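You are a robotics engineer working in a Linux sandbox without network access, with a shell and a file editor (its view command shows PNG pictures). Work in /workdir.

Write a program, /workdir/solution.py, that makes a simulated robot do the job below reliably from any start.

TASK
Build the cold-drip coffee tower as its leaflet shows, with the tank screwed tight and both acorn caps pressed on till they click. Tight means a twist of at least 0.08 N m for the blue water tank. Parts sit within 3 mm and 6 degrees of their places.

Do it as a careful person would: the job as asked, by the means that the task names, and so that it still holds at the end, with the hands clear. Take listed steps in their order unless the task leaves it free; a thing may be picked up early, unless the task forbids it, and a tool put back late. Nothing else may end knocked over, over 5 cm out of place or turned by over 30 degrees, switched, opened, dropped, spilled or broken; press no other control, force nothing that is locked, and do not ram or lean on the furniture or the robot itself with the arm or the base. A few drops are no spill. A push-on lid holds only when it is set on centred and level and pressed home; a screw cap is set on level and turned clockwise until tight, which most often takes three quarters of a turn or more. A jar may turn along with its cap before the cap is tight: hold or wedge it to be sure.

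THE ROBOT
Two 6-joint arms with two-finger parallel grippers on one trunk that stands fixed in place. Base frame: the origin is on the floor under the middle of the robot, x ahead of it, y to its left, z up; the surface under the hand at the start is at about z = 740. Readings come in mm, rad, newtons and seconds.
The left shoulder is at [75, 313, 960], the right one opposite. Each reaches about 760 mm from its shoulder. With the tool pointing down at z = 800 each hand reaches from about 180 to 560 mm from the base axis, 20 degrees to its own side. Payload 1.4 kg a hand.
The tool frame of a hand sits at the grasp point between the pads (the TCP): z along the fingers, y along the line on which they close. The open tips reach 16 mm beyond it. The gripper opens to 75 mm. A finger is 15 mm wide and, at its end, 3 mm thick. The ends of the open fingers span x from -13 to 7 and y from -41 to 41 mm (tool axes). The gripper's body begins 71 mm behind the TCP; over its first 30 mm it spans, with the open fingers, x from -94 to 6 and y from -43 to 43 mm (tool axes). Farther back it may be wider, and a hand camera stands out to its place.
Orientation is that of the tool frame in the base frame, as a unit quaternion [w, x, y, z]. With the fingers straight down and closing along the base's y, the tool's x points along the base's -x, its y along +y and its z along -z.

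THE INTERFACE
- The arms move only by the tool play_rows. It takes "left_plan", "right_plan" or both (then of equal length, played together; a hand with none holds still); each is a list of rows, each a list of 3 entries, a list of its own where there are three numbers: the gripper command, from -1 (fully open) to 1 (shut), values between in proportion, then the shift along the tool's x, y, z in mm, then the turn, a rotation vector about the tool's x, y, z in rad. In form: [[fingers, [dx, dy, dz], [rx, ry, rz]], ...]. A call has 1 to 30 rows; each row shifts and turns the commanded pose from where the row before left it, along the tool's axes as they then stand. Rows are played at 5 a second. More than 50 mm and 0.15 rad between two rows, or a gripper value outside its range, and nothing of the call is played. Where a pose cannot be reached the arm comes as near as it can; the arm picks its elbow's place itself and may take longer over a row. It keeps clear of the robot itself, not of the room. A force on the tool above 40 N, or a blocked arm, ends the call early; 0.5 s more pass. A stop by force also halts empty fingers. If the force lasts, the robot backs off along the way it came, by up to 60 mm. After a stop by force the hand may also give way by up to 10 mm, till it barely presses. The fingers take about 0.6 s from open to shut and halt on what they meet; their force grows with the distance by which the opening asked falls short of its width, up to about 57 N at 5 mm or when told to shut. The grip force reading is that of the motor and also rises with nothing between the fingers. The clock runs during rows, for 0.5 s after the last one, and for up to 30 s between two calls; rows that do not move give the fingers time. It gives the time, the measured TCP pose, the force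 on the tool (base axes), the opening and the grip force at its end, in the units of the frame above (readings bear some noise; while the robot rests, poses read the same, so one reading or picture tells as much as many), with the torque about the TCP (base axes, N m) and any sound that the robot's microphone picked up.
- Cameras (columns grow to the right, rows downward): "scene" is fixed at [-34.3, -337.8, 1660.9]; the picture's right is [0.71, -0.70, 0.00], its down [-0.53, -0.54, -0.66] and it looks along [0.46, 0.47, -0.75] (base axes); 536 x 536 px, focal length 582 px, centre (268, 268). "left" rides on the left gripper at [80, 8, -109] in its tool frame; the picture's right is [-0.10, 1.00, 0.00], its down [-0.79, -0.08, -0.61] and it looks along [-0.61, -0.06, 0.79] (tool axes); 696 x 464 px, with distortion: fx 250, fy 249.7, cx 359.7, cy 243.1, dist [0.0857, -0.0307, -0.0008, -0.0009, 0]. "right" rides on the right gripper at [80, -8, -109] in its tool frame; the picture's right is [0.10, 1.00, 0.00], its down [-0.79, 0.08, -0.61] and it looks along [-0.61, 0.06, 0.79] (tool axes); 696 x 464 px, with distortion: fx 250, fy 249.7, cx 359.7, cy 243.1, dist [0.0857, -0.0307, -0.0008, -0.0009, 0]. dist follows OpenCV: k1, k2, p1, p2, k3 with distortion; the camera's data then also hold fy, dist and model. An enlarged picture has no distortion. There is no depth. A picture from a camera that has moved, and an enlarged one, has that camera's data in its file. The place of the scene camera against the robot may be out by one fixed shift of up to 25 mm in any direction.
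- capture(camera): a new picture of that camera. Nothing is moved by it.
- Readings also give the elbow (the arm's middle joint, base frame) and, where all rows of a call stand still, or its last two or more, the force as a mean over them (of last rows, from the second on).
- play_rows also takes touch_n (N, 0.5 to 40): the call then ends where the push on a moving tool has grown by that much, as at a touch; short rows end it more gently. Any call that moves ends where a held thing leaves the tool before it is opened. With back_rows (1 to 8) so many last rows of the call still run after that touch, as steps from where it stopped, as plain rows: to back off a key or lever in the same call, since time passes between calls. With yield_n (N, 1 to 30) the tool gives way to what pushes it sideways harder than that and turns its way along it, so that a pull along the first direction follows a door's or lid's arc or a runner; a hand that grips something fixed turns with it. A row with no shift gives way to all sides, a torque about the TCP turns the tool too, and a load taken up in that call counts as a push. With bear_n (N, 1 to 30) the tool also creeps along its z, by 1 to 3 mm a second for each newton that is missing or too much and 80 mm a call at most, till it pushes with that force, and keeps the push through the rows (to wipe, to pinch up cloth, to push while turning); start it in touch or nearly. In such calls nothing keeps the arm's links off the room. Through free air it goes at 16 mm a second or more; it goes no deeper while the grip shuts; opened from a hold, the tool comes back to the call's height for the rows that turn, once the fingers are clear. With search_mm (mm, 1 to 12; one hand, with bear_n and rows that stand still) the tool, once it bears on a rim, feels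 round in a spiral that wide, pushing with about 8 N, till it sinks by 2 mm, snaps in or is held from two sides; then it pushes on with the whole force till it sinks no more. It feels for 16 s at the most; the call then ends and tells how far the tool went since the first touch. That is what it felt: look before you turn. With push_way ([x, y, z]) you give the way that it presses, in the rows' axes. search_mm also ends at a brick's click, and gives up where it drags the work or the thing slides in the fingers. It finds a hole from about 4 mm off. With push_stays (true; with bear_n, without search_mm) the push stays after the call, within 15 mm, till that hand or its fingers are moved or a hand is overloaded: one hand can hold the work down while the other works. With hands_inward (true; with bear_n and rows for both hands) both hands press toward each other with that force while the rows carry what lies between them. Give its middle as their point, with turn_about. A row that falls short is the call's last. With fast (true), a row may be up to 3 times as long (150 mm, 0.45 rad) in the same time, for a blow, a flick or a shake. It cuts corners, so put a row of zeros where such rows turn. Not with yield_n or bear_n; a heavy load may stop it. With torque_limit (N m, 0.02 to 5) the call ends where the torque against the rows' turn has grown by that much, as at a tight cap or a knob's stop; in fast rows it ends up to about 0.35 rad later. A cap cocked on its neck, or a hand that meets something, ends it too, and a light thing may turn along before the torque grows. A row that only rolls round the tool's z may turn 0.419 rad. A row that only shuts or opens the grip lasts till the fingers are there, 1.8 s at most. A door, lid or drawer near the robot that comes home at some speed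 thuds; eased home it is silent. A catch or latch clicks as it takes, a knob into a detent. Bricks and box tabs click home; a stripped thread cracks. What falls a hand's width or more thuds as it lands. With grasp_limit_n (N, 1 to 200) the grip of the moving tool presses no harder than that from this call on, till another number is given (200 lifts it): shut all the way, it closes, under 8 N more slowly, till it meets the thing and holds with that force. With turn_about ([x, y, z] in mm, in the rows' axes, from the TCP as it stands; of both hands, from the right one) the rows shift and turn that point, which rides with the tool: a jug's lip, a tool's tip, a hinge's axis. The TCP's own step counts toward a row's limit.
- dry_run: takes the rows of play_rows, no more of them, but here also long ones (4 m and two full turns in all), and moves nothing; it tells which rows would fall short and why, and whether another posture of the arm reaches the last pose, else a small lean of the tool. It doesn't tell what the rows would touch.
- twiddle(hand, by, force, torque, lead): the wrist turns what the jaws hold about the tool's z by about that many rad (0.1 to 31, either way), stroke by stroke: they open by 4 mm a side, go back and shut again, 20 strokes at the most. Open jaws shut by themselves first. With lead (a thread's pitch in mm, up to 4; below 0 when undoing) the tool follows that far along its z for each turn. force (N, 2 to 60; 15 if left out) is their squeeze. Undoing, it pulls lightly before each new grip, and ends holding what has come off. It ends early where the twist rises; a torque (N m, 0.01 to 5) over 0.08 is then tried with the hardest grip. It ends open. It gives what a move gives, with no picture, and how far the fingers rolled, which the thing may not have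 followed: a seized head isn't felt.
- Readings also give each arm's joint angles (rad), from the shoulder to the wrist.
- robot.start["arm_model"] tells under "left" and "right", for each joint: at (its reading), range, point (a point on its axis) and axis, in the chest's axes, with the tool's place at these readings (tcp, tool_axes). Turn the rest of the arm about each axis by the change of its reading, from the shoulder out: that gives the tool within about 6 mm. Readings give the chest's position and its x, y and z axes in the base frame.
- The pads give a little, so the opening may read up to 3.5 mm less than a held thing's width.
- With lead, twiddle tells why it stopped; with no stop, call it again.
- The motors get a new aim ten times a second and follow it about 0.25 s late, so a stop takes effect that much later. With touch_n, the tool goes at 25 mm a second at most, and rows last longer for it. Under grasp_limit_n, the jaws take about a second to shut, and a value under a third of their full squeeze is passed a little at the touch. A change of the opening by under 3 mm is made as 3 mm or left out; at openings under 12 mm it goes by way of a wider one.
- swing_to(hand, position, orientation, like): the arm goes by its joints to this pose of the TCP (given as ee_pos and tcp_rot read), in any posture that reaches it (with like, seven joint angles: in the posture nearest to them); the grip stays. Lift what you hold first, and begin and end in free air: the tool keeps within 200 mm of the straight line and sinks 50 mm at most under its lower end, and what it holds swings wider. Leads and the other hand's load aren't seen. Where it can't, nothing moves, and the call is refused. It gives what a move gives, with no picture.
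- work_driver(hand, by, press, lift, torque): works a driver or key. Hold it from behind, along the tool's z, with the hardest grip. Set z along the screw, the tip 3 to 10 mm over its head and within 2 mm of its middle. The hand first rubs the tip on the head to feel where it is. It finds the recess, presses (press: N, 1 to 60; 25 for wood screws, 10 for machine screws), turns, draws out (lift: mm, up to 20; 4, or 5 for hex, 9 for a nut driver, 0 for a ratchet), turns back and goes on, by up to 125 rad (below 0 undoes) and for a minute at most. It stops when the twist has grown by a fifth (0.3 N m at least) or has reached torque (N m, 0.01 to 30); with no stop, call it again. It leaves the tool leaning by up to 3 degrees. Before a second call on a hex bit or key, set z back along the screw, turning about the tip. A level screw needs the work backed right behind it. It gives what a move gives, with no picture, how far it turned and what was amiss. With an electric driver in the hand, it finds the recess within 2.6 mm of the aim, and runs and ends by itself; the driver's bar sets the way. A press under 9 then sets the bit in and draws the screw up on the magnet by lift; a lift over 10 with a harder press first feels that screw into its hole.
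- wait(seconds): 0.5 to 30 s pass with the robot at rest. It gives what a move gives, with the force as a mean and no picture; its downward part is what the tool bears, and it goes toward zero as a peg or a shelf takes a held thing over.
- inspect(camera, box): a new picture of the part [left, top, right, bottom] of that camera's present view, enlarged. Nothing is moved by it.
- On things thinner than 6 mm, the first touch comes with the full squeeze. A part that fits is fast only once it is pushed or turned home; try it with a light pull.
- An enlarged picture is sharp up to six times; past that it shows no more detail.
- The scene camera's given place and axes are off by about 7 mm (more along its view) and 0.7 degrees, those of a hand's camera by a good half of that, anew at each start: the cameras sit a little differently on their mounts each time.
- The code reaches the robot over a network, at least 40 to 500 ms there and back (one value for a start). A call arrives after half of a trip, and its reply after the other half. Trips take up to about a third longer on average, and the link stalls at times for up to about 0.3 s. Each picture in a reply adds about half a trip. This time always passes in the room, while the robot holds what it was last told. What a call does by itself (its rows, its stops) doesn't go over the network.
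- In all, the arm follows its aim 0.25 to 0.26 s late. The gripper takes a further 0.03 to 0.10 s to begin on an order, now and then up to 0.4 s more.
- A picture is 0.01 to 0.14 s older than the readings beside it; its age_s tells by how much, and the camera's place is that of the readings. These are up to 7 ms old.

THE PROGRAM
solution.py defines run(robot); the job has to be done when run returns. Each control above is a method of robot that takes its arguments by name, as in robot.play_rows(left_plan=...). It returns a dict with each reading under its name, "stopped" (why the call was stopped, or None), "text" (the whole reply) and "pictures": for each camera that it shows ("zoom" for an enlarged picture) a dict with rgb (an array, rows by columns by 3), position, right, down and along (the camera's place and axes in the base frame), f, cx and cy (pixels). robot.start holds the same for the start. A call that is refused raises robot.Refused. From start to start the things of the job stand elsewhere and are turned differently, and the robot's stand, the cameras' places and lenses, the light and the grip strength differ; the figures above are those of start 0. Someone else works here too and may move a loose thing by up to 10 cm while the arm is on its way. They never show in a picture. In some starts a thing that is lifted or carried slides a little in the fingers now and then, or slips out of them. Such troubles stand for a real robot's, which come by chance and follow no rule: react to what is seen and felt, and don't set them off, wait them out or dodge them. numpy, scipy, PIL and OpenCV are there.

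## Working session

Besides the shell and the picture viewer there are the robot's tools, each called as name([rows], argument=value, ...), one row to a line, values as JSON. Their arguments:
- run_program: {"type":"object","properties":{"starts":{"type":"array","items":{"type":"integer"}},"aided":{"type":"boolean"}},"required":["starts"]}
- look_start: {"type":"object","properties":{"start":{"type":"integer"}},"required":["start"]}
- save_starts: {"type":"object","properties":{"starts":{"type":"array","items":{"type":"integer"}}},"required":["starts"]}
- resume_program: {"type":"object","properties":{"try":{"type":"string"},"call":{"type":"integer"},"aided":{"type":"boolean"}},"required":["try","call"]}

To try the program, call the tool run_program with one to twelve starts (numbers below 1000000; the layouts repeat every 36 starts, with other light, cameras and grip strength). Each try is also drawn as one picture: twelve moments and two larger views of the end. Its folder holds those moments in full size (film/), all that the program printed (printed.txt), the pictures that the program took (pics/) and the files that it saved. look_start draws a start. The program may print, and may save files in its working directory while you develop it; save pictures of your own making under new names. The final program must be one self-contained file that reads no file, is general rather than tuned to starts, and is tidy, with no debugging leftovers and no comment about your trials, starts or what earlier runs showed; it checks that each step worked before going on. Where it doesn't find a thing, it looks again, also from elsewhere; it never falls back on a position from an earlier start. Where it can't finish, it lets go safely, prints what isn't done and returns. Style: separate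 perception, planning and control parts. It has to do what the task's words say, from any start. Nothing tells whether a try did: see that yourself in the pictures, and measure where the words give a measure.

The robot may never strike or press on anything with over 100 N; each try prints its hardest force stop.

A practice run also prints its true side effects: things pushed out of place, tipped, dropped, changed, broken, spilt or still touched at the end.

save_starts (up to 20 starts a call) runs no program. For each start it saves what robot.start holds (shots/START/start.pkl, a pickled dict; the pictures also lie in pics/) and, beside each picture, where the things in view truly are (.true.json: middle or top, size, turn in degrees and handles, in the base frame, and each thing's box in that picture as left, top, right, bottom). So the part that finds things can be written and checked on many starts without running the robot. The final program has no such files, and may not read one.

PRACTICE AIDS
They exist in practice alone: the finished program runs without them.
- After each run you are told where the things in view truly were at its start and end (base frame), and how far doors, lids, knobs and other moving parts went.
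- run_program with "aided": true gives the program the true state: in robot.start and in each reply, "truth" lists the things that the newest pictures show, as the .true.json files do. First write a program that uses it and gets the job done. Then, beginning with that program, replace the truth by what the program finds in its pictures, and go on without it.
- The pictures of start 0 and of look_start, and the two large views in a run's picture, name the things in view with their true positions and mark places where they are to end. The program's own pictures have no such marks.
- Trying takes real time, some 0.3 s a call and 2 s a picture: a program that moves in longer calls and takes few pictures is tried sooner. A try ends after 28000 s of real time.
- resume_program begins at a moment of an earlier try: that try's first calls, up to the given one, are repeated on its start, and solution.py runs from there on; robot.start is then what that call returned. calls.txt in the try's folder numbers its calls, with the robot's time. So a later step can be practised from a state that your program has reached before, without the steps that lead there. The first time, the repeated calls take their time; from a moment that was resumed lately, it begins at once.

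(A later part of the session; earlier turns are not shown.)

```bash
cd /workdir && cat src/50_planning.py
```

```text
# ======================================================================================
# Planning: grips, postures and paths that keep clear of the scene
# ======================================================================================

STANDOFF, LIFT = 55.0, 50.0


def backed_off(tool, distance=STANDOFF):
    return tool @ pose((0, 0, -distance))


def open_width(thing):
    return min(PARTS[thing.name].width + 2 * PARTS[thing.name].gap, FULL_OPENING)


def tip_height(name, grip):
    """How high over a part's foot the fingertips end with a grip on it."""
    return min(apply(grip, FINGERS[side][0].skin + (0, side * PARTS[name].width / 2, 0))[:, 2].min() for side in FINGERS)


def drop_height(name, grip):
    """How far above its seat a part has to be let go because the fingers can't follow it."""
    return max(PARTS[name].rim + 1 - tip_height(name, grip), 0.0)


class Station(NamedTuple):
    """A place at which a thing is taken or let go."""
    frame: np.ndarray
    rise: float  # how far the thing goes straight up from there
    period: float = 0.0  # the thing may be turned there by multiples of this; 0 if any turn will do
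    in_tower: bool = False
    swing: float = 0.0  # how far the hand has to turn the thing either way there, with the valve in and out of its hole

    def tools(self, tool, lifted):
        """The poses that the hand takes there, given the one in which it holds the thing lifted by some mm."""
        ends = [turned(tool, angle * UP, self.frame[:3, 3]) for angle in (self.swing, -self.swing) if angle]
        away = backed_off(tool, 0.7 * STANDOFF if self.in_tower else STANDOFF)
        return [tool, shifted(tool, (self.rise - lifted) * UP), away, *ends, *map(backed_off, ends),
                *(shifted(end, (VALVE_LIFT + 6) * UP) for end in ends)]


def standing(thing):
    return Station(thing.pose, LIFT, PARTS[thing.name].period)


class Planner:
    """Plans for one hand in the scene as it stands; bodies to ignore are no obstacles."""
    LEAST_ROOM = 0.05
    WIDE_BERTH, ARM_MARGIN = 25.0, 35.0
    RAISED = np.array([-0.1, 1.35, 0.9])

    def __init__(self, scene, hand, ignore=()):
        self.scene, self.hand = scene, hand
        held = scene.held_by(hand)
        self.load = [apply(inverse(hand.pose) @ thing.pose, thing.shape.skin) for thing in held if thing not in ignore]
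        self.obstacles = scene.fixtures + [(thing.shape, thing.pose) for thing in scene.things if thing not in (*held, *ignore)]
        other = scene.hands[OTHER[hand.name]]
        if other not in ignore:
            self.avoid(other)

    def avoid(self, hand, margin=ARM_MARGIN):
        self.obstacles += [(Padded(shape, margin), frame) for shape, frame in hand.solids()]

    def skin(self, joints, opening=None):
        """Points all over the arm and its load."""
        hand = self.hand.at(joints, opening)
        return np.vstack([apply(frame, shape.skin) for shape, frame in hand.solids()]
                         + [apply(hand.pose, points) for points in self.load])

    def gaps(self, points, extra=()):
        """How far each point is from the nearest obstacle, up to a wide berth."""
        gaps = np.full(len(points), self.WIDE_BERTH)
        low, high = points.min(axis=0), points.max(axis=0)
        for shape, frame in [*self.obstacles, *extra]:
            centre = apply(frame, (shape.low + shape.high) / 2)
            half = np.abs(frame[:3, :3]) @ (shape.high - shape.low) / 2 + self.WIDE_BERTH
            if np.all(centre + half > low) and np.all(centre - half < high):
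                near = np.nonzero(np.all(np.abs(points - centre) < half, axis=1))[0]
                gaps[near] = np.minimum(gaps[near], shape.distance(apply(inverse(frame), points[near])))
        return gaps

    def is_roomy(self, joints):
        return self.gaps(self.skin(joints)).min() >= self.WIDE_BERTH

    def strain(self, tools):
        """What it costs the arm to take all these poses, the more if it has had setbacks in them; infinite if it can't."""
        joints, rooms = zip(*map(self.hand.joints_for, tools))
        if min(rooms) < self.LEAST_ROOM:
            return np.inf
        wrist = 0.6 * (joints[0][4] - np.pi / 2) ** 2 + 0.25 * joints[0][5] ** 2
        setbacks = sum(travel(joints - postures[self.hand.name]).min() < 60 for postures in self.scene.setbacks)
        return 60 * max(0.22 - min(rooms), 0) ** 2 + wrist + 0.2 * setbacks ** 2

    def crowding(self, tool, opening, extra):
        """What it costs that the open hand comes near other things on its way to a pose; infinite if it touches."""
        cost = 0.0
        for distance in (0, STANDOFF / 2, STANDOFF):
            points = self.skin(self.hand.joints_for(backed_off(tool, distance))[0], opening)
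            wanted = np.clip(0.13 * (norm(points - apply(tool, PINCH)) - opening / 2), 1.5, 20)
            share = np.min(self.gaps(points, extra) / wanted)
            if share < 0.3:
                return np.inf
            cost = max(cost, 8 * max(1 - share, 0) ** 2)
        return cost

    def best_turn(self, thing, grip, station):
        """The cost and the tool's pose for the turn of a thing at a station that suits a grip best."""
        lifted = station.in_tower * (drop_height(thing.name, grip) + 1)
        frame = shifted(station.frame, lifted * UP)
        extra = [] if thing.parent is self.hand else [(thing.shape, frame)]
        turns = np.arange(0, 6.28, station.period or 12 * DEG)
        tools = np.array([frame @ pose(turn=angle * UP) @ grip for angle in turns])
        tools = tools[solve_joints(self.hand.name, tools)[1] > -0.15]
        strains = [self.strain(station.tools(tool, lifted)) for tool in tools]
        best = (np.inf, None)
        for index in np.argsort(strains):
            if strains[index] < best[0]:
                cost = strains[index] + self.crowding(tools[index], open_width(thing), extra)
                best = min(best, (cost, tools[index]), key=lambda option: option[0])
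        return best

    def best_grip(self, thing, source, destination=None):
        """The tool's pose for taking a thing at one station so that it can be brought to another; None if there is none."""
        best = (np.inf, None)
        for cost, grip in sorted(grips_for(thing.name), key=lambda option: option[0]):
            if cost < best[0]:
                taking, tool = self.best_turn(thing, grip, source)
                cost += taking
                if destination and cost < best[0]:
                    cost += self.best_turn(thing, grip, destination)[0]
                best = min(best, (cost, tool), key=lambda option: option[0])
        return best[1]

    def free_spots(self, thing):
        """Stations on the table with room around them for a thing, the roomiest and nearest to the left arm first."""
        spots = np.array(list(itertools.product(range(360, 600, 20), range(-140, 640, 20), [TABLE_Z + 8.0])))
        room = np.min([shape.distance(apply(inverse(frame), spots)) for shape, frame in self.obstacles[1:]], axis=0)
        room -= thing.shape.radius
        merits = np.minimum(room, 40) - 0.1 * norm(spots - SHOULDER["left"]) - 0.1 * norm(spots - thing.position)
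        return [Station(pose(spots[index] - 8 * UP), LIFT) for index in np.argsort(-merits) if room[index] > 12]

    def hook(self, shelf, pull):
        """The pose in which the shut fingertips reach into a shelf's middle hole to draw it along; None if there is none."""
        best = (np.inf, None)
        for tilt, swing in itertools.product(np.arange(20, 56, 5) * DEG, np.arange(-30, 31, 10) * DEG):
            tool = tool_pose(shelf.position + 3 * UP, tilt, bearing(self.hand.name, shelf.position) + swing) @ pose((-5, 0, -16))
            cost = self.strain([tool, shifted(tool, 30 * UP), shifted(tool, pull)]) + tilt ** 2
            if cost < best[0]:
                cost += sum(self.crowding(shifted(tool, share * pull), 0, []) for share in (0, 0.5, 1))
                best = min(best, (cost, tool), key=lambda option: option[0])
        return best[1]

    def path(self, goal):
        """The shortest of some ways by raised postures to the goal's joints that keeps its distance."""
        ends = (self.hand.joints, goal)
        tips = [forward(self.hand.name, joints)[:3, 3] for joints in ends]
        slack = [self.gaps(self.skin(joints)).min() for joints in ends]

        @functools.cache
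        def margin(first, last):
            least = np.inf
            for joints in np.linspace(first, last, int(travel(np.subtract(last, first)) / 25) + 2):
                tip = forward(self.hand.name, joints)[:3, 3]
                wanted = min(self.WIDE_BERTH, *(0.7 * gap - 1 + 0.15 * norm(tip - end) for gap, end in zip(slack, tips)))
                least = min(least, self.gaps(self.skin(joints)).min() - wanted)
                if least < -10:
                    break
            return least

        def detours(joints):
            raised = np.r_[joints[0], self.RAISED, joints[4:]]
            return ([joints + share * (raised - joints) for share in (0, 0.25, 0.55, 1)]
                    + [joints - [0, angle, 0, 0, 0, 0] for angle in (0.1, 0.22, 0.4)])

        routes = [[ends[0], first, last, goal] for first, last in itertools.product(*map(detours, ends))]
        best = (-10.0, None)
        for route in sorted(routes, key=lambda route: sum(map(travel, np.diff(route, axis=0)))):
            least = min(margin(tuple(first), tuple(last)) for first, last in zip(route, route[1:]))
            best = max(best, (least, route[1:]), key=lambda option: option[0])
            if least >= 0:
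                break
        return best[1]

    def watch_post(self, points, screens, other_eye):
        """The joints from which this hand's camera best sees the points, across the sight of another eye."""
        centre, options = points.mean(axis=0), []
        swings, dips = np.arange(-60, 61, 15) * DEG, np.array([15, 28, 40]) * DEG
        for swing, dip, distance in itertools.product(swings, dips, (270, 340, 430, 510, 600)):
            heading = bearing(self.hand.name, centre) + swing
            eye = centre - distance * tool_pose(centre, np.pi / 2 - dip, heading)[:3, 2]
            tool = tool_pose(eye, 57 * DEG - dip, heading) @ pose(-self.hand.mount[:3, 3])
            alike = unit(eye - centre) @ unit(other_eye - centre)
            cost = self.strain([tool]) + 3 * alike ** 2 + distance / 300 - dip
            if np.isfinite(cost):
                options.append((cost + 4 * hidden(points, eye, screens).mean(), self.hand.joints_for(tool)[0]))
        options.sort(key=lambda option: option[0])
        return next((joints for _, joints in options if self.is_roomy(joints)), None)


def grips_for(name):
    """Ways to hold a part: what each costs, and the tool's pose in the part's frame.

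    The jaws close level, but a board may also be pinched by two opposite edges, with the hand leaning across it.
    """
    part, board = PARTS[name], isinstance(SHAPES[name], Plate)
    tilts, sides = (np.arange(-45, 46, 15), (1, -1)) if board else (np.arange(10, 81, 5), (1,))
    headings = np.arange(0, part.period, 15 * DEG) if part.period and not board else [0.0]
    for tilt, side, heading, (rank, tips) in itertools.product(tilts * DEG, sides, headings, enumerate(part.tips)):
        grip = pose(turn=(side * part.leans[rank] * DEG, 0, 0)) @ tool_pose((0, 0, 0), tilt, heading) @ pose(-PINCH)
        yield 1.5 * tilt ** 2 + 0.4 * rank, shifted(grip, (tips - tip_height(name, grip)) * UP)
```

```bash
cd /workdir && cat src/70_job.py | head -270
```

```text
# ======================================================================================
# The job
# ======================================================================================

# Tool poses (x, y, z, then tilt, heading and roll in degrees) from which the cameras cover the table.
# For the calibration, each arm is nearly straight in two of them.
SURVEY = {
    "left": [(300, 330, 980, 10, 60, 10), (380, 270, 940, 0, 20, 0), (330, 190, 1030, 25, 15, -25),
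             (370, 70, 950, 5, -35, 0), (570, 25, 970, 35, -30, 0), (480, 140, 960, 15, 25, 20),
             (430, 200, 1060, 35, -50, -30), (480, 330, 950, 15, -40, -20), (575, 425, 965, 25, 15, 0),
             (470, 460, 960, 20, 50, -10), (330, 380, 1040, 15, -15, 15), (360, 500, 950, 5, 5, 0)],
    "right": [(340, -260, 950, 5, 15, 0), (480, -230, 960, 20, 10, -15), (610, -240, 965, 30, 5, 0),
              (400, -200, 1060, 35, 65, 30), (500, -150, 960, 25, 60, 20), (360, -10, 1000, 15, 50, 15),
              (450, 20, 970, 25, 10, 0), (570, -25, 970, 35, 30, 0), (470, -60, 960, 20, -10, -20),
              (380, -110, 940, 0, -15, 0), (300, -120, 970, 10, -25, -15), (330, -260, 1040, 20, 5, 15)],
}
WHOLE_VIEW, NEAR_VIEW = [0, 0, 696, 464], [165, 0, 555, 260]
PUSH_STEP, HARDEST_PUSH = 3, 30
# Under this push it takes 0.1 N m to rock the posts off their shoulders, and more to wind the tower up by this angle.
TIGHT_PUSH, TIGHT_WIND = 18, 6 * DEG
MOST_TWIST = 0.9  # N m as read, friction included
MOST_STROKES, MOST_TRIES = 24, 5


def survey_poses(hand):
    return [tool_pose(row[:3], *np.multiply(row[3:], DEG)) for row in SURVEY[hand]]


class Builder:
    def __init__(self, robot):
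        self.hands = {name: Hand(name, robot.start) for name in HANDS}
        self.sounds = set()
        self.arms = {name: Arm(robot, hand, list(self.hands.values()), self.sounds) for name, hand in self.hands.items()}
        self.scene = Scene(self.hands)
        self.eyes = Eyes(robot, self.scene)
        self.to_do, self.doubted = list(STEPS), set()
        self.thread_left = PARTS["tank"].proud  # how far the tank has yet to be screwed down
        self.stood_at = {}  # for each thing that has been in a hand, the pose in which it last stood

    def other(self, arm):
        return self.arms[OTHER[arm.hand.name]]

    def planner(self, arm, thing):
        """A planner for handling a thing once the other arm is out of the way."""
        return Planner(self.scene, arm.hand, [thing, self.other(arm).hand])

    def rest_joints(self, arm):
        return arm.hand.joints_for(tool_pose((290, 420 * SIDE[arm.hand.name], 1020), 15 * DEG, 0))[0]

    def travel(self, arm, joints):
        """Takes an arm to a posture through free air."""
        arm.regain_step()
        route = Planner(self.scene, arm.hand).path(joints)
        if route is None:
            raise Setback(f"no free way for the {arm.hand.name} arm")
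        arm.follow(route, Arm.BRISK)
        arm.hand.deviation = np.zeros(6)

    def go(self, arm, joints):
        """Takes an arm to a posture once the other one is out of its way."""
        self.rest(self.other(arm))
        self.travel(arm, joints)

    def rest(self, arm):
        if travel(arm.hand.joints - self.rest_joints(arm)) > 40:
            self.travel(arm, self.rest_joints(arm))

    def survey(self):
        """Calibrates both arms and finds the kit."""
        wide, near = [], []
        self.arms["right"].follow([self.rest_joints(self.arms["right"])], Arm.BRISK)
        for name, arm in self.arms.items():
            for tool in survey_poses(name):
                arm.follow([solve_joints(name, tool)[0]], Arm.BRISK)
                posture = copy.copy(arm.hand)
                wide.append(self.eyes.view(posture, WHOLE_VIEW))
                near.append(self.eyes.view(posture, NEAR_VIEW))
            locate_camera(arm.hand, wide[-len(SURVEY[name]):])
        self.scene.add_leaflet(Calibration(list(self.hands.values()), wide).solve())
        self.scene.take_stock(near)
        self.persist(self.scene.add_holders)

    def sweep(self, shift):
        """Views of the table from those poses of the survey, shifted, that the arms can take."""
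        views = []
        for name, arm in self.arms.items():
            for tool in survey_poses(name) if not self.scene.held_by(arm.hand) else []:
                joints, room = arm.hand.joints_for(shifted(tool, shift))
                if room > Planner.LEAST_ROOM and Planner(self.scene, arm.hand, [self.other(arm).hand]).is_roomy(joints):
                    arm.jaws = -1.0
                    self.go(arm, joints)
                    views.append(self.eyes.view(copy.copy(arm.hand), NEAR_VIEW))
                    self.scene.place_camera(views[-1])
        return views

    def seek(self):
        """Looks from new places till nothing of the kit is missing."""
        for shift, rigour in (((-15, 25, -10), 1.0), ((20, -30, -25), 0.55)):
            if self.scene.missing():
                self.scene.take_stock(self.sweep(shift), rigour)
        if self.scene.missing():
            raise Setback(f"not found: {', '.join(self.scene.missing())}")
        if BASE not in self.scene.tower:
            self.scene.found_tower()

    def hold(self, arm, thing, doubt):
        """Notes that a thing rides with a hand, and by how much (mm) it may have slid between the jaws."""
        spread = (doubt, 0.4, doubt, 0.4 * doubt, 2 * doubt, 0.6 * doubt)
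        thing.settle(thing.pose, spread, arm.hand, arm.hand.pose @ pose(PINCH))

    def check_standing(self, arm, thing, doubt=2.0):
        self.scene.stand(thing, thing.pose, doubt)
        fit = self.eyes.look([arm.hand], apply(thing.pose, thing.shape.skin), [[thing]])
        if fit.support(thing) < 0.5:
            raise Lost(thing)

    def pick(self, arm, thing, tool):
        part = PARTS[thing.name]
        grip = inverse(thing.pose) @ tool
        arm.jaws = 1 - 2 * open_width(thing) / FULL_OPENING
        self.go(arm, arm.hand.joints_for(backed_off(tool))[0])
        self.check_standing(arm, thing)
        arm.steer(thing.pose @ grip, PINCH, 1.2, 1.0)
        arm.shut(part.squeeze)
        self.check_grip(arm, thing)
        local = inverse(arm.hand.pose) @ thing.pose
        thing.settle(arm.hand.pose @ shifted(local, (0, -apply(local, apply(grip, PINCH))[1], 0)), np.zeros(6))
        self.hold(arm, thing, 2.0)
        self.stood_at[thing] = thing.pose
        arm.slide(shifted(arm.hand.pose, LIFT * UP))
        self.check_held(arm, thing)

    def check_grip(self, arm, thing):
        if not arm.grips(PARTS[thing.name].width):
            raise Lost(thing)

    def check_held(self, arm, thing):
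        self.check_grip(arm, thing)
        self.hold(arm, thing, 2.0)
        fit = self.eyes.look([arm.hand], apply(thing.pose, thing.shape.skin), [[thing]])
        if fit.support(thing) < 0.35:
            raise Setback(f"the {thing.name} isn't seen in the hand")

    def look_at_tower(self, arm, thing, step, doubt=1.0):
        """Measures the tower and the part for a step with both cameras; gives the part's way to its seat."""
        self.scene.straighten()
        group = self.scene.held_by(arm.hand) or [thing]
        if group[0].parent is arm.hand:
            self.check_grip(arm, group[0])
            self.hold(arm, group[0], doubt)
        points = [apply(self.scene.seat(*step)[0], thing.shape.skin), *(apply(part.pose, part.shape.skin) for part in group)]
        tower = [part for part in self.scene.tower.values() if part not in group and part.name not in BURIED]
        fit = self.eyes.look([arm.hand, self.other(arm).hand], np.vstack(points), [tower, group])
        if fit.support(*tower) < 0.3:
            raise Lost(self.scene.tower[BASE])
        if fit.support(*group) < 0.35:
            raise Lost(group[0])
        self.doubted.clear()
        return self.scene.seat(*step)[0][:3, 3] - thing.position

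    def watch(self, arm, thing, step, seated):
        """Brings the other hand's camera to where it sees a part's seat from the side, clear of the seated tool."""
        helper, part, (seat, host) = self.other(arm), PARTS[thing.name], self.scene.seat(*step)
        mouth = apply(seat, circle(min(thing.shape.radius, 25), part.depth + 3, 8)[:, :3])
        screens = arm.hand.solids() + [(body.shape, body.pose) for body in self.scene.things if body not in (thing, host)]
        planner = Planner(self.scene, helper.hand)
        swings = np.unique(np.linspace(-1.2, 1.2, 5) * part.swing)
        for tool in [backed_off(seated), *(turned(seated, swing * UP, seat[:3, 3]) for swing in swings)]:
            planner.avoid(arm.hand.at(arm.hand.joints_for(tool)[0]))
        joints = planner.watch_post(mouth, screens, (arm.hand.pose @ arm.hand.mount)[:3, 3])
        if joints is None:
            raise Setback("no place to watch from")
        helper.jaws = -1.0
        self.travel(helper, joints)

    def tool_for(self, arm, thing, step, height):
        """The tool's pose that has a held thing upright at a height over its seat."""
        seat, period = self.scene.seat(*step)[0], PARTS[thing.name].period
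        yaw = yaw_of(upright(thing.pose))
        if period:
            yaw += wrapped(yaw_of(seat) - yaw, period)
        return pose(seat[:3, 3] + height * UP, yaw * UP) @ inverse(thing.pose) @ arm.hand.pose

    def station(self, step):
        part = PARTS[step[0]]
        return Station(self.scene.seat(*step)[0], part.depth + part.hover, part.period, True, part.swing)

    def put_back(self, arm, thing):
        """Returns a held thing to where it was taken from."""
        tool = self.stood_at[thing] @ inverse(thing.pose) @ arm.hand.pose
        self.go(arm, arm.hand.joints_for(shifted(tool, LIFT * UP))[0])
        arm.lower(tool, apply(inverse(arm.hand.pose), thing.position), self.stood_at[thing][2, 3] + LIFT / 2)
        self.scene.stand(thing, self.stood_at[thing])
        self.let_go(arm, thing)

    def carry(self, arm, thing, station):
        """Brings a held thing over a station."""
        grip = inverse(thing.pose) @ arm.hand.pose
        tool = self.planner(arm, thing).best_turn(thing, grip, station)[1]
        if tool is None:
            self.put_back(arm, thing)
            raise Setback(f"the {thing.name} can't be put in as it was held")
        rise = station.frame[2, 3] + station.rise - (tool @ inverse(grip))[2, 3]
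        self.go(arm, arm.hand.joints_for(shifted(tool, rise * UP))[0])

    def set_down(self, arm, thing, station):
        """Stands a held thing on the table."""
        self.carry(arm, thing, station)
        self.check_held(arm, thing)
        frame = pose(station.frame[:3, 3], upright(thing.pose)[:3, :3])
        tool = frame @ inverse(thing.pose) @ arm.hand.pose
        arm.steer(shifted(tool, 5 * UP), PINCH, 3, 2)
        arm.slide(shifted(tool, -4 * UP), Arm.CREEP)
        self.scene.stand(thing, frame)
        self.let_go(arm, thing)

    def lower(self, arm, thing, step, height):
        """Lowers a held thing to a height over its seat; gives the way that it is then seen to have left."""
        mouth = self.scene.seat(*step)[0][2, 3] + PARTS[thing.name].entry
        arm.lower(self.tool_for(arm, thing, step, height), apply(inverse(arm.hand.pose), thing.position), mouth)
        return self.look_at_tower(arm, thing, step)

    def insert(self, arm, thing, step):
        """Lowers a held thing into its seat, checking on it just over the mouth, just inside it and at the end."""
        part = PARTS[thing.name]
        for _ in range(6):
            end = drop_height(thing.name, inverse(thing.pose) @ arm.hand.pose) + part.proud + 0.7
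            way = self.lower(arm, thing, step, part.entry + 7)
            if -way[2] > part.entry + 4 and norm(way[:2]) > 1:
                self.lower(arm, thing, step, part.entry + 3)
            way = self.lower(arm, thing, step, max(part.entry - 5, end))
            if end + 1 < -way[2] < part.entry - 2:
                way = self.lower(arm, thing, step, end)
            if -way[2] < end + 1.6 and norm(way[:2]) < 8:
                return
            arm.slide(shifted(arm.hand.pose, max(part.entry + 9 + way[2], 0) * UP))
            self.look_at_tower(arm, thing, step, 2.0)
        raise Setback(f"the {thing.name} doesn't go in")

    def press_home(self, arm, cap):
        """Pushes a held cap down, ever harder, till it clicks."""
        tool, foot = arm.hand.pose, apply(inverse(arm.hand.pose), cap.position)
        for _ in range(HARDEST_PUSH // PUSH_STEP):
            if not self.sounds & CLICKS:
                arm.bear(PUSH_STEP, foot, tool)
        arm.ease()

    def wind(self, arm):
        """How far the top shelf is seen to be turned clockwise against the base."""
        shelf = self.scene.tower[TOP]
        shelf.settle(shelf.pose, (2, 2, 0.5, 0.5, 0.5, 3))
        fit = self.eyes.look([arm.hand, self.other(arm).hand], apply(shelf.pose, shelf.shape.skin), [[shelf]])
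        if fit.support(shelf) < 0.35:
            raise Lost(shelf)
        return wrapped(yaw_of(self.scene.tower[BASE].pose) - yaw_of(shelf.pose), np.pi)

    def stroke(self, arm, tank, valve):
        """Turns the held tank clockwise to the end of the hand's swing, or till it is tight; tells whether it is."""
        self.thread_left += np.clip(self.scene.height(tank, TANK) - self.thread_left, -0.3, 0.05)
        near_seat = self.thread_left < 0.55 * PITCH
        push = TIGHT_PUSH if near_seat else PUSH_STEP
        self.scene.install(valve, VALVE)
        tool = self.tool_for(arm, tank, TANK, self.scene.height(tank, TANK))
        foot, wind, tight = apply(inverse(arm.hand.pose), tank.position), 0.0, False
        left = wrapped(heading_of(tool) - bearing(arm.hand.name, tank.position)) + PARTS[tank.name].swing
        for _ in range(push // PUSH_STEP):
            arm.bear(PUSH_STEP, foot, tool)
        while (left > 0 or wind > TIGHT_WIND / 2) and not tight:
```

```bash
cd /workdir && cat src/70_job.py | tail -n +271
```

```text
            angle = min(max(left, 3 * DEG), TIGHT_WIND + 3 * DEG - max(wind, 0) if near_seat else 24 * DEG)
            tool, left = arm.turn(-angle, push, foot, tool), left - angle
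            self.thread_left = max(self.thread_left - PITCH * angle / (2 * np.pi), 0)
            wind = self.wind(arm) if near_seat else 0.0
            tight = wind > TIGHT_WIND or arm.twist() > MOST_TWIST
        if tight:
            arm.turn(wind + 2 * VALVE_PLAY, push, foot, tool)
        arm.ease()
        return tight

    def swing_back(self, arm, valve):
        """Lifts the valve's square out of its hole by the tank, and turns both back by a quarter."""
        self.scene.hang_valve(self.thread_left)
        lifted, axis = self.tool_for(arm, valve, VALVE, VALVE_LIFT), self.scene.seat(*VALVE)[0][:3, 3]
        arm.slide(lifted)
        arm.trace([turned(lifted, angle * UP, axis) for angle in np.linspace(0, np.pi / 2, 20)], Arm.STEADY)

    def screw_tight(self, arm, tank):
        """Screws the tank on in one grip, a quarter turn at a time, with the shelf's hole as a spanner on the valve."""
        valve = self.scene.tower[VALVE]
        if tank.parent is not arm.hand:
            self.hold(arm, tank, 1.0)
            self.stood_at[tank] = tank.pose
        self.look_at_tower(arm, tank, TANK)
        for _ in range(MOST_STROKES):
            if valve.parent is tank:
                self.insert(arm, valve, VALVE)
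            if self.stroke(arm, tank, valve):
                return
            self.swing_back(arm, valve)
        raise Setback("the tank doesn't get tight")

    def on_thread(self, arm):
        """Whether a hand holds the tank in the valve, so that it can't take it away."""
        return any(thing.name == "tank" and norm(thing.position - self.scene.seat(*TANK)[0][:3, 3]) < PARTS["tank"].depth
                   for thing in self.scene.held_by(arm.hand))

    def let_go(self, arm, thing):
        if arm.jaws > 0.99:
            arm.ease()
            arm.shut(3)
            arm.open(open_width(thing))
        arm.rise()
        arm.retreat(backed_off(arm.hand.pose))

    def fasten(self, arm, thing, step):
        """Fastens a part that is held in its seat, if it needs that, and lets go of it."""
        if thing.name == "acorn cap":
            self.press_home(arm, thing)
        if step == TANK:
            self.screw_tight(arm, thing)
            self.scene.install(thing, step)
        self.let_go(arm, thing)

    def check_seated(self, arm, thing, step):
        """Checks that a part sits in its seat; one that stands too high counts as loose again."""
        height = -self.look_at_tower(arm, thing, step)[2]
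        if height > PARTS[thing.name].proud + 2:
            self.scene.stand(self.scene.tower.pop(step), thing.pose)
            raise Setback(f"the {thing.name} isn't down in its seat")
        if thing.name == "acorn cap" and height > 0.5 and not self.sounds & CLICKS:
            raise Setback("the acorn cap hasn't clicked")
        if step == TANK and height > 1:
            raise Setback("the tank isn't screwed down")

    def draw(self, arm, shelf, pull):
        """Draws a shelf along its tray by its middle hole."""
        tool = Planner(self.scene, arm.hand, [shelf]).hook(shelf, pull)
        if tool is None:
            raise Setback(f"the {shelf.name} is out of reach")
        grip = inverse(shelf.pose) @ tool
        arm.jaws = -1.0
        self.go(arm, arm.hand.joints_for(shifted(tool, 35 * UP))[0])
        self.check_standing(arm, shelf)
        arm.shut(10)
        arm.steer(shifted(shelf.pose @ grip, 14 * UP), PINCH, 1.5, 3)
        arm.steer(shelf.pose @ grip, PINCH, 3, 1.5, tries=4)
        arm.slide(shifted(shelf.pose @ grip, pull))
        self.scene.stand(shelf, shifted(shelf.pose, pull))
        arm.slide(shifted(arm.hand.pose, 45 * UP))
        arm.open(FULL_OPENING)
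        self.check_standing(arm, shelf, 8)

    def relay(self, thing, step):
        """Brings a thing to where the left hand can take it in a grip that suits its seat."""
        name, end = step
        near_end = min(apply(self.scene.tray, [(0, 63, 12), (0, -63, 12)]), key=lambda end: end[0])
        if step == TOP and thing.position[2] > TABLE_Z + 6 and norm(near_end - thing.position) > 30:
            return self.draw(self.arms["left"], thing, (near_end - thing.position) * LEVEL)
        if name in POSTS and end > 0:
            self.build((name, -end))
            post = self.scene.tower.pop((name, -end))
            return self.scene.stand(post, post.pose)
        for arm in reversed(self.arms.values()) if name not in POSTS else []:
            planner = self.planner(arm, thing)
            for station in planner.free_spots(thing)[:40] if planner.best_grip(thing, standing(thing)) is not None else []:
                tool = planner.best_grip(thing, standing(thing), station)
                if tool is not None:
                    self.pick(arm, thing, tool)
                    return self.set_down(arm, thing, station)
        raise Setback(f"the {name} is out of reach")

    def fetch(self, step):
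        """Takes the part for a step into a hand that can put it in, unless one has it already."""
        for arm in self.arms.values():
            for thing in self.scene.held_by(arm.hand):
                return arm, thing
        for _ in range(3):
            things = sorted(self.scene.loose(step[0]), key=lambda thing: norm(thing.position - SHOULDER["left"]))
            for arm, thing in itertools.product(self.arms.values(), things):
                tool = self.planner(arm, thing).best_grip(thing, standing(thing), self.station(step))
                if tool is not None:
                    self.pick(arm, thing, tool)
                    return arm, thing
            self.relay(things[0], step)
        raise Setback(f"the {step[0]} is out of reach")

    def put_in(self, step):
        """Brings the part for a step into its seat and fastens it; gives the arm that did it."""
        arm, thing = self.fetch(step)
        if not self.on_thread(arm):
            self.carry(arm, thing, self.station(step))
            self.watch(arm, thing, step, self.tool_for(arm, thing, step, 0))
            self.look_at_tower(arm, thing, step, 2.0)
            arm.slide(self.tool_for(arm, thing, step, PARTS[thing.name].depth + 13))
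        if step not in self.scene.tower:
            self.insert(arm, thing, step)
            self.scene.install(thing, step)
        self.fasten(arm, thing, step)
        return arm

    def come_back(self, step):
        """Looks afresh at a part that is in the tower already, and fastens it if it needs that; gives the arm that did it."""
        thing = self.scene.tower[step]
        self.scene.straighten()
        for arm in self.arms.values():
            tool = self.planner(arm, thing).best_grip(thing, self.station(step))
            if tool is not None:
                break
        else:
            raise Setback(f"the {thing.name} is out of reach")
        grip = shifted(tool, -self.scene.seat(*step)[0][:3, 3] - UP)
        arm.jaws = 1 - 2 * open_width(thing) / FULL_OPENING
        self.go(arm, arm.hand.joints_for(arm.hand.toward(tool, backed_off(tool)))[0])
        self.watch(arm, thing, step, tool)
        self.look_at_tower(arm, thing, step)
        if PARTS[thing.name].proud:
            arm.steer(shifted(grip, thing.position), PINCH, 1.2, 1.0)
            arm.shut(PARTS[thing.name].squeeze)
            self.check_grip(arm, thing)
            self.fasten(arm, thing, step)
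        return arm

    def build(self, step):
        self.sounds -= CLICKS
        left_there = step in self.scene.tower and not any(map(self.on_thread, self.arms.values()))
        arm = self.come_back(step) if left_there else self.put_in(step)
        self.check_seated(arm, self.scene.tower[step], step)

    def notice_slip(self, arm):
        """Gives up what has left a hand; a part that left it just over its seat is first looked for there."""
        arm.call("wait", seconds=1)
        held = self.scene.held_by(arm.hand)
        if held and not arm.grips(PARTS[held[0].name].width):
            for thing in reversed(held):
                step = next(step for step in (*self.to_do, VALVE) if step[0] == thing.name)
                if norm(thing.position - self.station(step).frame[:3, 3]) < self.station(step).rise:
                    self.scene.install(thing, step)
                else:
                    self.scene.forget(thing)

    def get_clear(self, arm):
        """Draws a hand back into free air: upward with what it holds, else open and backward."""
        away = shifted(arm.hand.pose, LIFT * UP)
        if not self.scene.held_by(arm.hand):
            arm.open(min(arm.hand.opening + 2 * JAW_GAP * (arm.jaws > 0.99), FULL_OPENING))
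            away = backed_off(arm.hand.pose)
        if not Planner(self.scene, arm.hand).is_roomy(arm.hand.joints):
            arm.retreat(away)

    def recover(self, setback):
        """Gives up what isn't where it was taken to be, a part of the tower at the second time; gets the hands clear."""
        self.scene.setbacks.append({name: hand.joints for name, hand in self.hands.items()})
        if isinstance(setback, Lost) and not isinstance(setback.thing.parent, Hand):
            if setback.thing in self.doubted or setback.thing not in self.scene.tower.values():
                self.scene.forget(setback.thing)
            self.doubted.add(setback.thing)
        for arm in self.arms.values():
            self.notice_slip(arm)
            if self.on_thread(arm):
                arm.ease()
            else:
                self.get_clear(arm)

    def persist(self, action):
        """Does something once the whole kit is found, and tries again after setbacks."""
        trouble, self.doubted, self.scene.setbacks = None, set(), []
        for _ in range(MOST_TRIES):
            try:
                if trouble:
                    print(f"Trying again: {trouble}.")
                    self.recover(trouble)
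                self.seek()
                return action()
            except Setback as setback:
                trouble = setback
        raise trouble

    def assemble(self):
        """Takes the leaflet's steps in turn; if a cap is heard to come off, the caps are pressed home again."""
        for _ in range(2 * len(STEPS)):
            if not self.to_do:
                return
            self.persist(lambda: self.build(self.to_do[0]))
            self.to_do[:1] = [step for step in self.scene.tower if step[0] == "acorn cap" and POP in self.sounds]
            self.sounds.clear()

    def withdraw(self):
        """Empties both hands and parks them."""
        for arm in self.arms.values():
            self.notice_slip(arm)
            self.get_clear(arm)
            for thing in self.scene.held_by(arm.hand)[:1]:
                self.put_back(arm, thing)
        for arm in reversed(self.arms.values()):
            self.rest(arm)


def run(robot):
    builder = Builder(robot)
    for stages in ((builder.survey, builder.assemble), (builder.withdraw,)):
        try:
            for stage in stages:
                stage()
        except Exception as trouble:
            print(f"Stopped: {trouble}.")
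    print(f"Not done: {', '.join(name for name, _ in builder.to_do)}." if builder.to_do else "The tower is built.")
```

```bash
cd /workdir && cat src/60_control.py src/44_scene.py
```

```text
# ======================================================================================
# Control: the joints are springs with friction, so the command has to lead the wanted pose
# ======================================================================================

CLICKS, POP = {"snap", "click"}, "pop"  # what is heard when a cap goes home, and when it comes off


class Arm:
    """Moves one hand by rows, and keeps track of the joint angles that it is commanded to."""
    STIFFNESS = np.array([80.0, 80.0, 80.0, 10.0, 10.0, 10.0]) * 1000
    FRICTION_LAG = np.array([4.0, 12.0, 7.0, 7.0, 4.0, 4.0]) / 1000
    BRISK, STEADY, GENTLE, CREEP = 36.0, 24.0, 12.0, 4.0  # mm a row
    GAIN = 0.45  # the share of a miss that one call corrects
    STRIDE = 2.5  # a step down
    STALL, STALL_IN_AIR = 11.0, 25.0  # how far the command may go down while the tool stands still
    MOST_LEAD = 24.0  # how far it may lie below the tool in all
    TURN_WEIGHT = 2.5  # what a turn of the tool counts against a turn of a joint
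    MM_PER_RAD = 300.0
    MOST_ROWS = 30

    def __init__(self, robot, hand, hands, sounds):
        self.robot, self.hand, self.hands, self.sounds = robot, hand, hands, sounds
        self.command, self.jaws, self.in_step, self.trim = hand.joints, -1.0, True, np.zeros(6)

    def call(self, control, **arguments):
        try:
            reply = getattr(self.robot, control)(**arguments)
        except self.robot.Refused as refusal:
            raise Setback(f"the {self.hand.name} arm refused a move: {refusal}") from refusal
        for hand in self.hands:
            hand.read(reply)
        self.sounds.update(sound for sound in (*CLICKS, POP) if sound in str(reply.get("heard")))
        return reply

    def steps(self, route):
        """The tool's steps, in its own axes, between sets of joint angles."""
        tools = [forward(self.hand.name, joints) for joints in route]
        return [inverse(first) @ last for first, last in zip(tools, tools[1:])]

    def play(self, commands, **options):
        """Plays a row for each set of joint angles; a call that ends early leaves the command where the arm is."""
        name, commands = self.hand.name, np.clip(commands, JOINT_LOW + 0.005, JOINT_HIGH - 0.005)
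        for start in range(0, len(commands), self.MOST_ROWS):
            some = commands[start:start + self.MOST_ROWS]
            rows = [[self.jaws, step[:3, 3].tolist(), rotvec(step).tolist()] for step in self.steps([self.command, *some])]
            reply = self.call("play_rows", **{f"{name}_plan": rows}, **options)
            self.command = some[-1]
            if reply["stopped"] or "out of reach" in reply["text"]:
                self.command, self.in_step = self.hand.joints, False
                raise Setback(f"the {name} arm stopped: {reply['stopped'] or 'out of reach'}")

    def follow(self, route, pace):
        """Goes through sets of joint angles, easing in and out."""
        route = np.vstack([np.linspace(first, last, 8) for first, last in zip([self.command, *route], route)])
        lengths = [max(norm(step[:3, 3]), self.MM_PER_RAD * norm(rotvec(step))) for step in self.steps(route)]
        marks = np.r_[0, np.cumsum(np.add(lengths, 1e-6))]
        count = int(marks[-1] / pace) + 3
        strides = np.minimum(np.minimum(np.arange(count), np.arange(count)[::-1]) + 1, 3)
        reached = np.cumsum(strides) / strides.sum() * marks[-1]
        self.play(np.array([np.interp(reached, marks, angles) for angles in route.T]).T)

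    def regain_step(self):
        """Makes the command known again after a call has ended early; the hand has to be in free air."""
        if not self.in_step:
            tool = forward(self.hand.name, self.hand.joints)
            self.command, self.in_step = self.hand.joints, True
            self.call("swing_to", hand=self.hand.name, position=tool[:3, 3].tolist(),
                      orientation=np.roll(Rotation.from_matrix(tool[:3, :3]).as_quat(), 1).tolist(),
                      like=np.insert(self.hand.joints, 2, 0).tolist())

    def trace(self, tools, pace):
        """Goes through poses, leading each joint by its friction and by what it has lately fallen short."""
        route = np.array([self.hand.joints_for(tool)[0] for tool in tools])
        self.follow(route + self.trim + self.FRICTION_LAG * np.tanh(np.gradient(route, axis=0) * len(route) / 0.005), pace)
        self.trim = self.trim + 0.15 * np.clip(route[-1] - self.hand.joints, -0.012, 0.012)

    def slide(self, tool, pace=GENTLE):
        """Goes in a straight line to a pose."""
        self.trace([blend(self.hand.pose, tool, share) for share in np.linspace(0, 1, 6)], pace)

    def retreat(self, tool):
        """Goes in a straight line toward a pose, as far as the arm reaches."""
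        self.slide(self.hand.toward(self.hand.pose, tool))

    def correction(self, shift, point, tool):
        """A small change of the joints that shifts a point on the tool, while the tool turns toward a pose."""
        rows = np.vstack([self.hand.jacobian(point), self.TURN_WEIGHT * self.hand.joint_twists()[3:]])
        wanted = np.r_[shift, self.TURN_WEIGHT * self.GAIN * rotvec(tool @ inverse(self.hand.pose))]
        return np.linalg.solve(rows.T @ rows + np.eye(6), rows.T @ wanted)

    def nudge(self, shift, point, tool):
        self.play([self.command + self.correction(shift, point, tool)])

    def aim(self, tool, push, point):
        """The command that, but for friction, has the tool at a pose and pushing down at a point on it."""
        joints = self.hand.joints_for(tool)[0]
        return joints - push * self.hand.at(joints).jacobian(point)[2] / self.STIFFNESS

    def advance(self, step, point, tool, pace):
        """Changes the command by a step, and by what keeps a point on the tool over where a pose has it."""
        self.follow([self.command + step + self.correction(self.GAIN * self.miss(tool, point) * LEVEL, point, tool)], pace)

    def bear(self, push, point, tool):
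        """Pushes down harder by some newtons at a point on the tool, which is to keep a pose."""
        self.advance(self.aim(tool, push, point) - self.aim(tool, 0, point), point, tool, self.GENTLE)

    def turn(self, angle, push, point, tool):
        """Turns the tool on from a pose about the upright through the point at which it pushes; gives the new pose."""
        goal = turned(tool, angle * UP, apply(tool, point))
        self.advance(self.aim(goal, push, point) - self.aim(tool, push, point), point, tool, self.BRISK)
        return goal

    def miss(self, tool, point):
        """The way from a point on the tool to where a pose has it."""
        return apply(tool, point) - apply(self.hand.pose, point)

    def steer(self, tool, point, across, high, tries=14):
        """Brings a point on the tool to where a pose has it, within tolerances across and in height."""
        self.slide(tool)
        for _ in range(tries):
            miss = self.miss(tool, point)
            if norm(miss[:2]) < across and abs(miss[2]) < high:
                return True
            self.nudge(miss * (0.6, 0.6, 0.9), point, tool)
        return False

    def lower(self, tool, point, mouth):
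        """Lowers a point on the tool to where a pose has it, most closely on line at the height of a mouth.

        Where something holds it up, it stops and takes the push off again. Tells whether it got there.
        """
        lowest, behind = np.inf, 0.0
        for _ in range(50):
            miss, height = self.miss(tool, point), apply(self.hand.pose, point)[2] - mouth
            if miss[2] > -0.5:
                return True
            if height < lowest - 1.2:
                lowest, behind = height, 0.0
            lead = (apply(self.hand.pose, point) - apply(self.hand.at(self.command).pose, point))[2]
            if behind > (self.STALL if height < 2 else self.STALL_IN_AIR) or lead > self.MOST_LEAD:
                break
            stride = self.STRIDE * (norm(miss[:2]) < 0.9 + 0.3 * abs(height))
            self.nudge(self.GAIN * miss * LEVEL - stride * UP, point, tool)
            behind += stride
        self.nudge(max(behind, lead - self.STALL) * UP, point, tool)
        return False

    def ease(self):
        """Takes all push and twist off the tool."""
        self.follow([self.hand.joints], self.GENTLE)

    def rise(self):
        """Lifts the tool a little by the shoulder alone, so that it can't dip on the way."""
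        self.play([self.command - [0, 1.8 * self.FRICTION_LAG[1], 0, 0, 0, 0]])

    def twist(self):
        """The clockwise twist (N m) about the upright that the last joint puts out, its own friction included."""
        lead = self.command[5] - self.hand.joints[5]
        return -self.STIFFNESS[5] / 1000 * lead / self.hand.joint_twists()[5, 5]

    def grips(self, width):
        return -4.5 < self.hand.opening - width < 2.5 and self.hand.squeeze > 4

    def open(self, width):
        self.jaws = 1 - 2 * width / FULL_OPENING
        self.play([self.command], grasp_limit_n=200)

    def shut(self, squeeze):
        self.jaws = 1.0
        self.play([self.command] * 2, grasp_limit_n=squeeze)


class Setback(Exception):
    """A step didn't come out as planned."""


class Lost(Setback):
    """A thing isn't where it was taken to be."""

    def __init__(self, thing):
        super().__init__(f"the {thing.name} isn't where it should be")
        self.thing = thing


class Scene:
    """What is known of the table: the things of the kit, the tower so far and the fixed surroundings."""
    # For each thing that can be found by itself: its foot's height over the table, and the support that proves it.
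    FINDABLE = {"base": (0, 0.5), "round-hole shelf": (12, 0.55), "square-hole shelf": (12, 0.6), "rack": (0, 0.5),
                "block": (0, 0.45), "cork pad": (12, 0.33), "carafe": (0, 0.35), "funnel": (0, 0.45), "collar": (0, 0.45),
                "cup": (0, 0.32), "filter": (0, 0.35), "dish": (0, 0.4), "valve": (9, 0.4), "tank": (30, 0.35),
                "lid": (0, 0.42), "acorn cap": (0, 0.42)}
    WALL_Y = 700.0

    def __init__(self, hands):
        self.hands, self.things, self.tower, self.tray = hands, [], {}, None
        self.setbacks = []  # for each setback of the step in hand, the joints that both arms had
        self.fixtures = [(cuboid((200, 1200), (-900, 900), (600, TABLE_Z), 500), np.eye(4)),
                         (cuboid((-500, 1200), (self.WALL_Y, 900), (0, 2000), 500), np.eye(4))]

    def named(self, name):
        return [thing for thing in self.things if thing.name == name]

    def loose(self, name):
        return [thing for thing in self.named(name) if thing not in self.tower.values()]

    def held_by(self, hand):
        """The thing in a hand's jaws, then what hangs on that."""
        return sorted((thing for thing in self.things if hand in thing.lineage()), key=lambda thing: len(thing.lineage()))

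    def screens(self):
        """All that a camera can't see through."""
        solids = [(thing.shape, thing.pose) for thing in self.things if not thing.shape.clear]
        return solids + [solid for hand in self.hands.values() for solid in hand.solids()]

    def stand(self, thing, frame, doubt=2.0):
        """Notes that a thing stands upright at a pose, with a doubt (mm, degrees) as to where on the table."""
        thing.settle(upright(frame), (doubt, doubt, 0.5, 0, 0, doubt * isinstance(thing.shape, Plate)))
        if thing not in self.things:
            self.things.append(thing)

    def forget(self, thing):
        """Gives up a thing; with a post also those in the rack, since that may have moved."""
        racked = [post for name in POSTS for post in self.loose(name) if thing.name in POSTS and not post.parent]
        self.things = [other for other in self.things if other not in (thing, *racked)]
        self.tower = {step: part for step, part in self.tower.items() if part is not thing}

    def seat(self, name, end):
        """Where a part belongs, and the part of the tower that takes it."""
        part = PARTS[name]
        hosts = [(host, at) for (kind, at), host in self.tower.items() if kind == part.host and at * end >= 0]
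        mouths = [apply(host.pose, (0 if at else end * POST_X, 0, part.seat + part.entry)) for host, at in hosts]
        along = mouths[0] - mouths[1] if len(hosts) == 2 else hosts[0][0].pose[:3, 0]
        return pose(np.mean(mouths, axis=0) - part.entry * UP, np.arctan2(along[1], along[0]) * UP), hosts[0][0]

    def straighten(self):
        """Expects the tower to stand plumb where its base was last seen, with each free part within the play of its seat."""
        for step, thing in self.tower.items():
            if step == BASE:
                self.stand(thing, shifted(thing.pose, (TABLE_Z - thing.position[2]) * UP))
            elif not isinstance(thing.lineage()[-1], Hand):
                (seat, host), part = self.seat(*step), PARTS[thing.name]
                spread = (PLAY, PLAY, 1.0 if part.proud else 0.4, 0.5, 0.5, 0.7 * bool(part.period))
                thing.settle(shifted(seat, np.clip(self.height(thing, step), 0, part.proud) * UP), spread, host)

    def height(self, thing, step):
        """How far a thing is above the seat of a step."""
        return thing.position[2] - self.seat(*step)[0][2, 3]

    def install(self, thing, step):
        """Notes that a thing sits in the seat of a step."""
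        self.stand(thing, thing.pose)
        self.tower[step] = thing
        self.straighten()

    def hang_valve(self, thread_left):
        """Notes that the valve, turned clockwise by its play, is about to go up with the tank."""
        valve, tank, drop = self.tower[VALVE], self.tower[TANK], PARTS["tank"].seat + thread_left
        turn = yaw_of(self.seat(*VALVE)[0]) - VALVE_PLAY - yaw_of(tank.pose)
        valve.settle(tank.pose @ pose(-drop * UP, turn * UP), (0.15, 0.15, 0.4, 0.3, 0.3, 3), tank)

    def place_camera(self, view):
        """Finds the play of a view's arm from the known things in it."""
        screens = [(thing.shape, thing.pose) for thing in self.things if not thing.shape.clear]
        Fit([view.hand]).add([view], self.things, screens + view.hand.solids(), search=True)

    def examine(self, views, name, frame, doubt):
        """Fits an upright thing near a pose to the views; gives its support and its pose."""
        body = Body(name, SHAPES[name])
        body.settle(frame, (doubt, doubt, 0.5, 0, 0, 2 * isinstance(body.shape, Plate)))
        others = [thing for thing in self.things if thing.name != name or norm(thing.position - body.position) > 10]
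        screens = [(thing.shape, thing.pose) for thing in [body, *others] if not thing.shape.clear]
        fit = Fit([body])
        for view in views:
            fit.add([view], [body], view.hand.solids() + screens)
        fit.refine((4, 3, 2))
        support = fit.support(body)
        body.deviation[2] = 0
        return support, body.pose

    def sightings(self, finder, name, rigour):
        """The poses in which the finder's views show a thing of a kind on its holder or on the table, the surest first."""
        holder, proof = self.FINDABLE[name]
        for foot in sorted({holder, 0}, reverse=True):
            frames = finder.propose(SHAPES[name], TABLE_Z + foot, 8 if name == "acorn cap" else 3)
            found = sorted((self.examine(finder.views, name, frame, 3) for frame in frames), key=lambda option: -option[0])
            if found[0][0] > rigour * proof:
                return [frame for support, frame in found if support > rigour * proof]
        return []

    def posts_in_rack(self, views, name):
        """The poses of the racked posts of a kind; two of a kind share an end, the one that the views bear out."""
        options = [(0, [])]
        for rack, way in itertools.product(self.named("rack"), (1, -1)):
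            posts = [(kind, *self.examine(views, kind, rack.pose @ pose((way * along, 0, foot)), 1.5))
                     for kind, along, foot in RACKED]
            options.append((sum(support for _, support, _ in posts),
                            [frame for kind, support, frame in posts if kind == name and support > 0.4]))
        return max(options, key=lambda option: option[0])[1]

    def missing(self):
        return [name for name in [*self.FINDABLE, *POSTS] if len(self.named(name)) < 1 + (name in PAIRED)]

    def take_stock(self, views, rigour=1.0):
        """Looks in the views for the holders and all that is missing of the kit, asking for a share of the usual proof."""
        finder = Finder(views, (250, -340), (850, 730))
        for holder in self.named("rack") + self.named("block"):
            self.stand(holder, [*self.sightings(finder, holder.name, 1.0), holder.pose][0])
        for name in self.missing():
            for frame in self.posts_in_rack(views, name) if name in POSTS else self.sightings(finder, name, rigour):
                if name in self.missing() and all(norm(frame[:3, 3] - thing.position) > 10 for thing in self.things):
                    self.stand(Body(name, SHAPES[name]), frame)
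        for valve, block in itertools.product(self.loose("valve"), self.named("block")):
            if not valve.parent:  # its square is hidden in the block, and turned as that is
                self.stand(valve, pose(valve.position, block.pose[:3, :3]))

    def add_holders(self):
        """Adds what the cork and the shelves lie on."""
        cork, lower, upper = (self.named(name)[0] for name in ("cork pad", "round-hole shelf", "square-hole shelf"))
        self.tray = pose([*(lower.position + upper.position)[:2] / 2, TABLE_Z], lower.pose[:3, :3])
        self.fixtures += [(piece, self.tray) for piece in TRAY] + [(CORK_STAND, pose([*cork.position[:2], TABLE_Z]))]

    def found_tower(self):
        """Makes the base the tower's first part, with its end 1 to the left."""
        base = self.named("base")[0]
        self.stand(base, pose(base.position, yaw_of(base.pose) % np.pi * UP))
        self.tower = {BASE: base, **self.tower}
        self.straighten()

    def add_leaflet(self, spots):
        """Adds the leaflet as a slab: the leaning plane that holds the most spots of texture behind the kit."""
        spots = spots[np.all((spots > (600, -60, TABLE_Z + 30)) & (spots < (1050, self.WALL_Y - 40, 1050)), axis=1)]
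        triples = spots[np.random.default_rng(0).integers(len(spots), size=(500, 3))]
        normals = unit(np.cross(triples[:, 1] - triples[:, 0], triples[:, 2] - triples[:, 0]))
        on_plane = np.abs(np.einsum("nmi,ni->nm", spots - triples[:, :1], normals)) < 5
        spots = spots[on_plane[np.argmax(on_plane.sum(axis=1) * (np.abs(normals[:, 0]) > 0.6))]]
        normal = np.linalg.svd(spots - spots.mean(axis=0), full_matrices=False)[2][2]
        normal *= np.sign(normal[0])
        level = unit(np.cross(UP, normal))
        frame = pose(spots.mean(axis=0), np.c_[normal, level, np.cross(normal, level)])
        low, high = np.percentile(apply(inverse(frame), spots), (0.5, 99.5), axis=0)
        self.fixtures.append((cuboid((0, 60), (low[1] - 40, high[1] + 40), (-300, high[2] + 60), 500), frame))


class Eyes:
    """Takes pictures with the hand cameras and brings the scene into line with them."""

    def __init__(self, robot, scene):
        self.robot, self.scene = robot, scene

    def view(self, hand, box):
        return View(self.robot.inspect(camera=hand.name, box=box)["pictures"]["zoom"], hand)

    def close_up(self, hand, points):
        """An enlarged view that takes in the points."""
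        lens = self.robot.start["pictures"][hand.name]
        size = np.array(lens["rgb"].shape[1::-1])
        local = apply(inverse(hand.pose @ hand.mount), points)
        pixels = local[:, :2] / np.maximum(local[:, 2:], 20) * lens["f"] + (lens["cx"], lens["cy"])
        margin = 22 * lens["f"] / np.median(norm(local))
        half = size / 2 * np.clip(np.max((np.ptp(pixels, axis=0) + 2 * margin) / size), 1 / 5.5, 1)
        centre = np.clip((pixels.min(axis=0) + pixels.max(axis=0)) / 2, half, size - half)
        return self.view(hand, np.rint([*(centre - half), *(centre + half)]).astype(int).tolist())

    def look(self, hands, points, groups):
        """Fits groups of bodies to close-ups of the points, beginning with the camera that gives the better fit."""
        views = [self.close_up(hand, points) for hand in hands]
        fit = Fit(list(dict.fromkeys([*hands, *(link for group in groups for body in group for link in body.lineage())])))
        before, results = fit.state(), []
        for order in itertools.permutations(views[::-1]):
            fit.restore(before)
            fit.seek(order, groups, self.scene.screens)
            supports = [fit.support(*group, view=view) for group in groups for view in views]
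            results.append((sum(supports), fit.state()))
            if min(supports) > 0.7:
                break
        fit.restore(max(results, key=lambda result: result[0])[1])
        return fit
```

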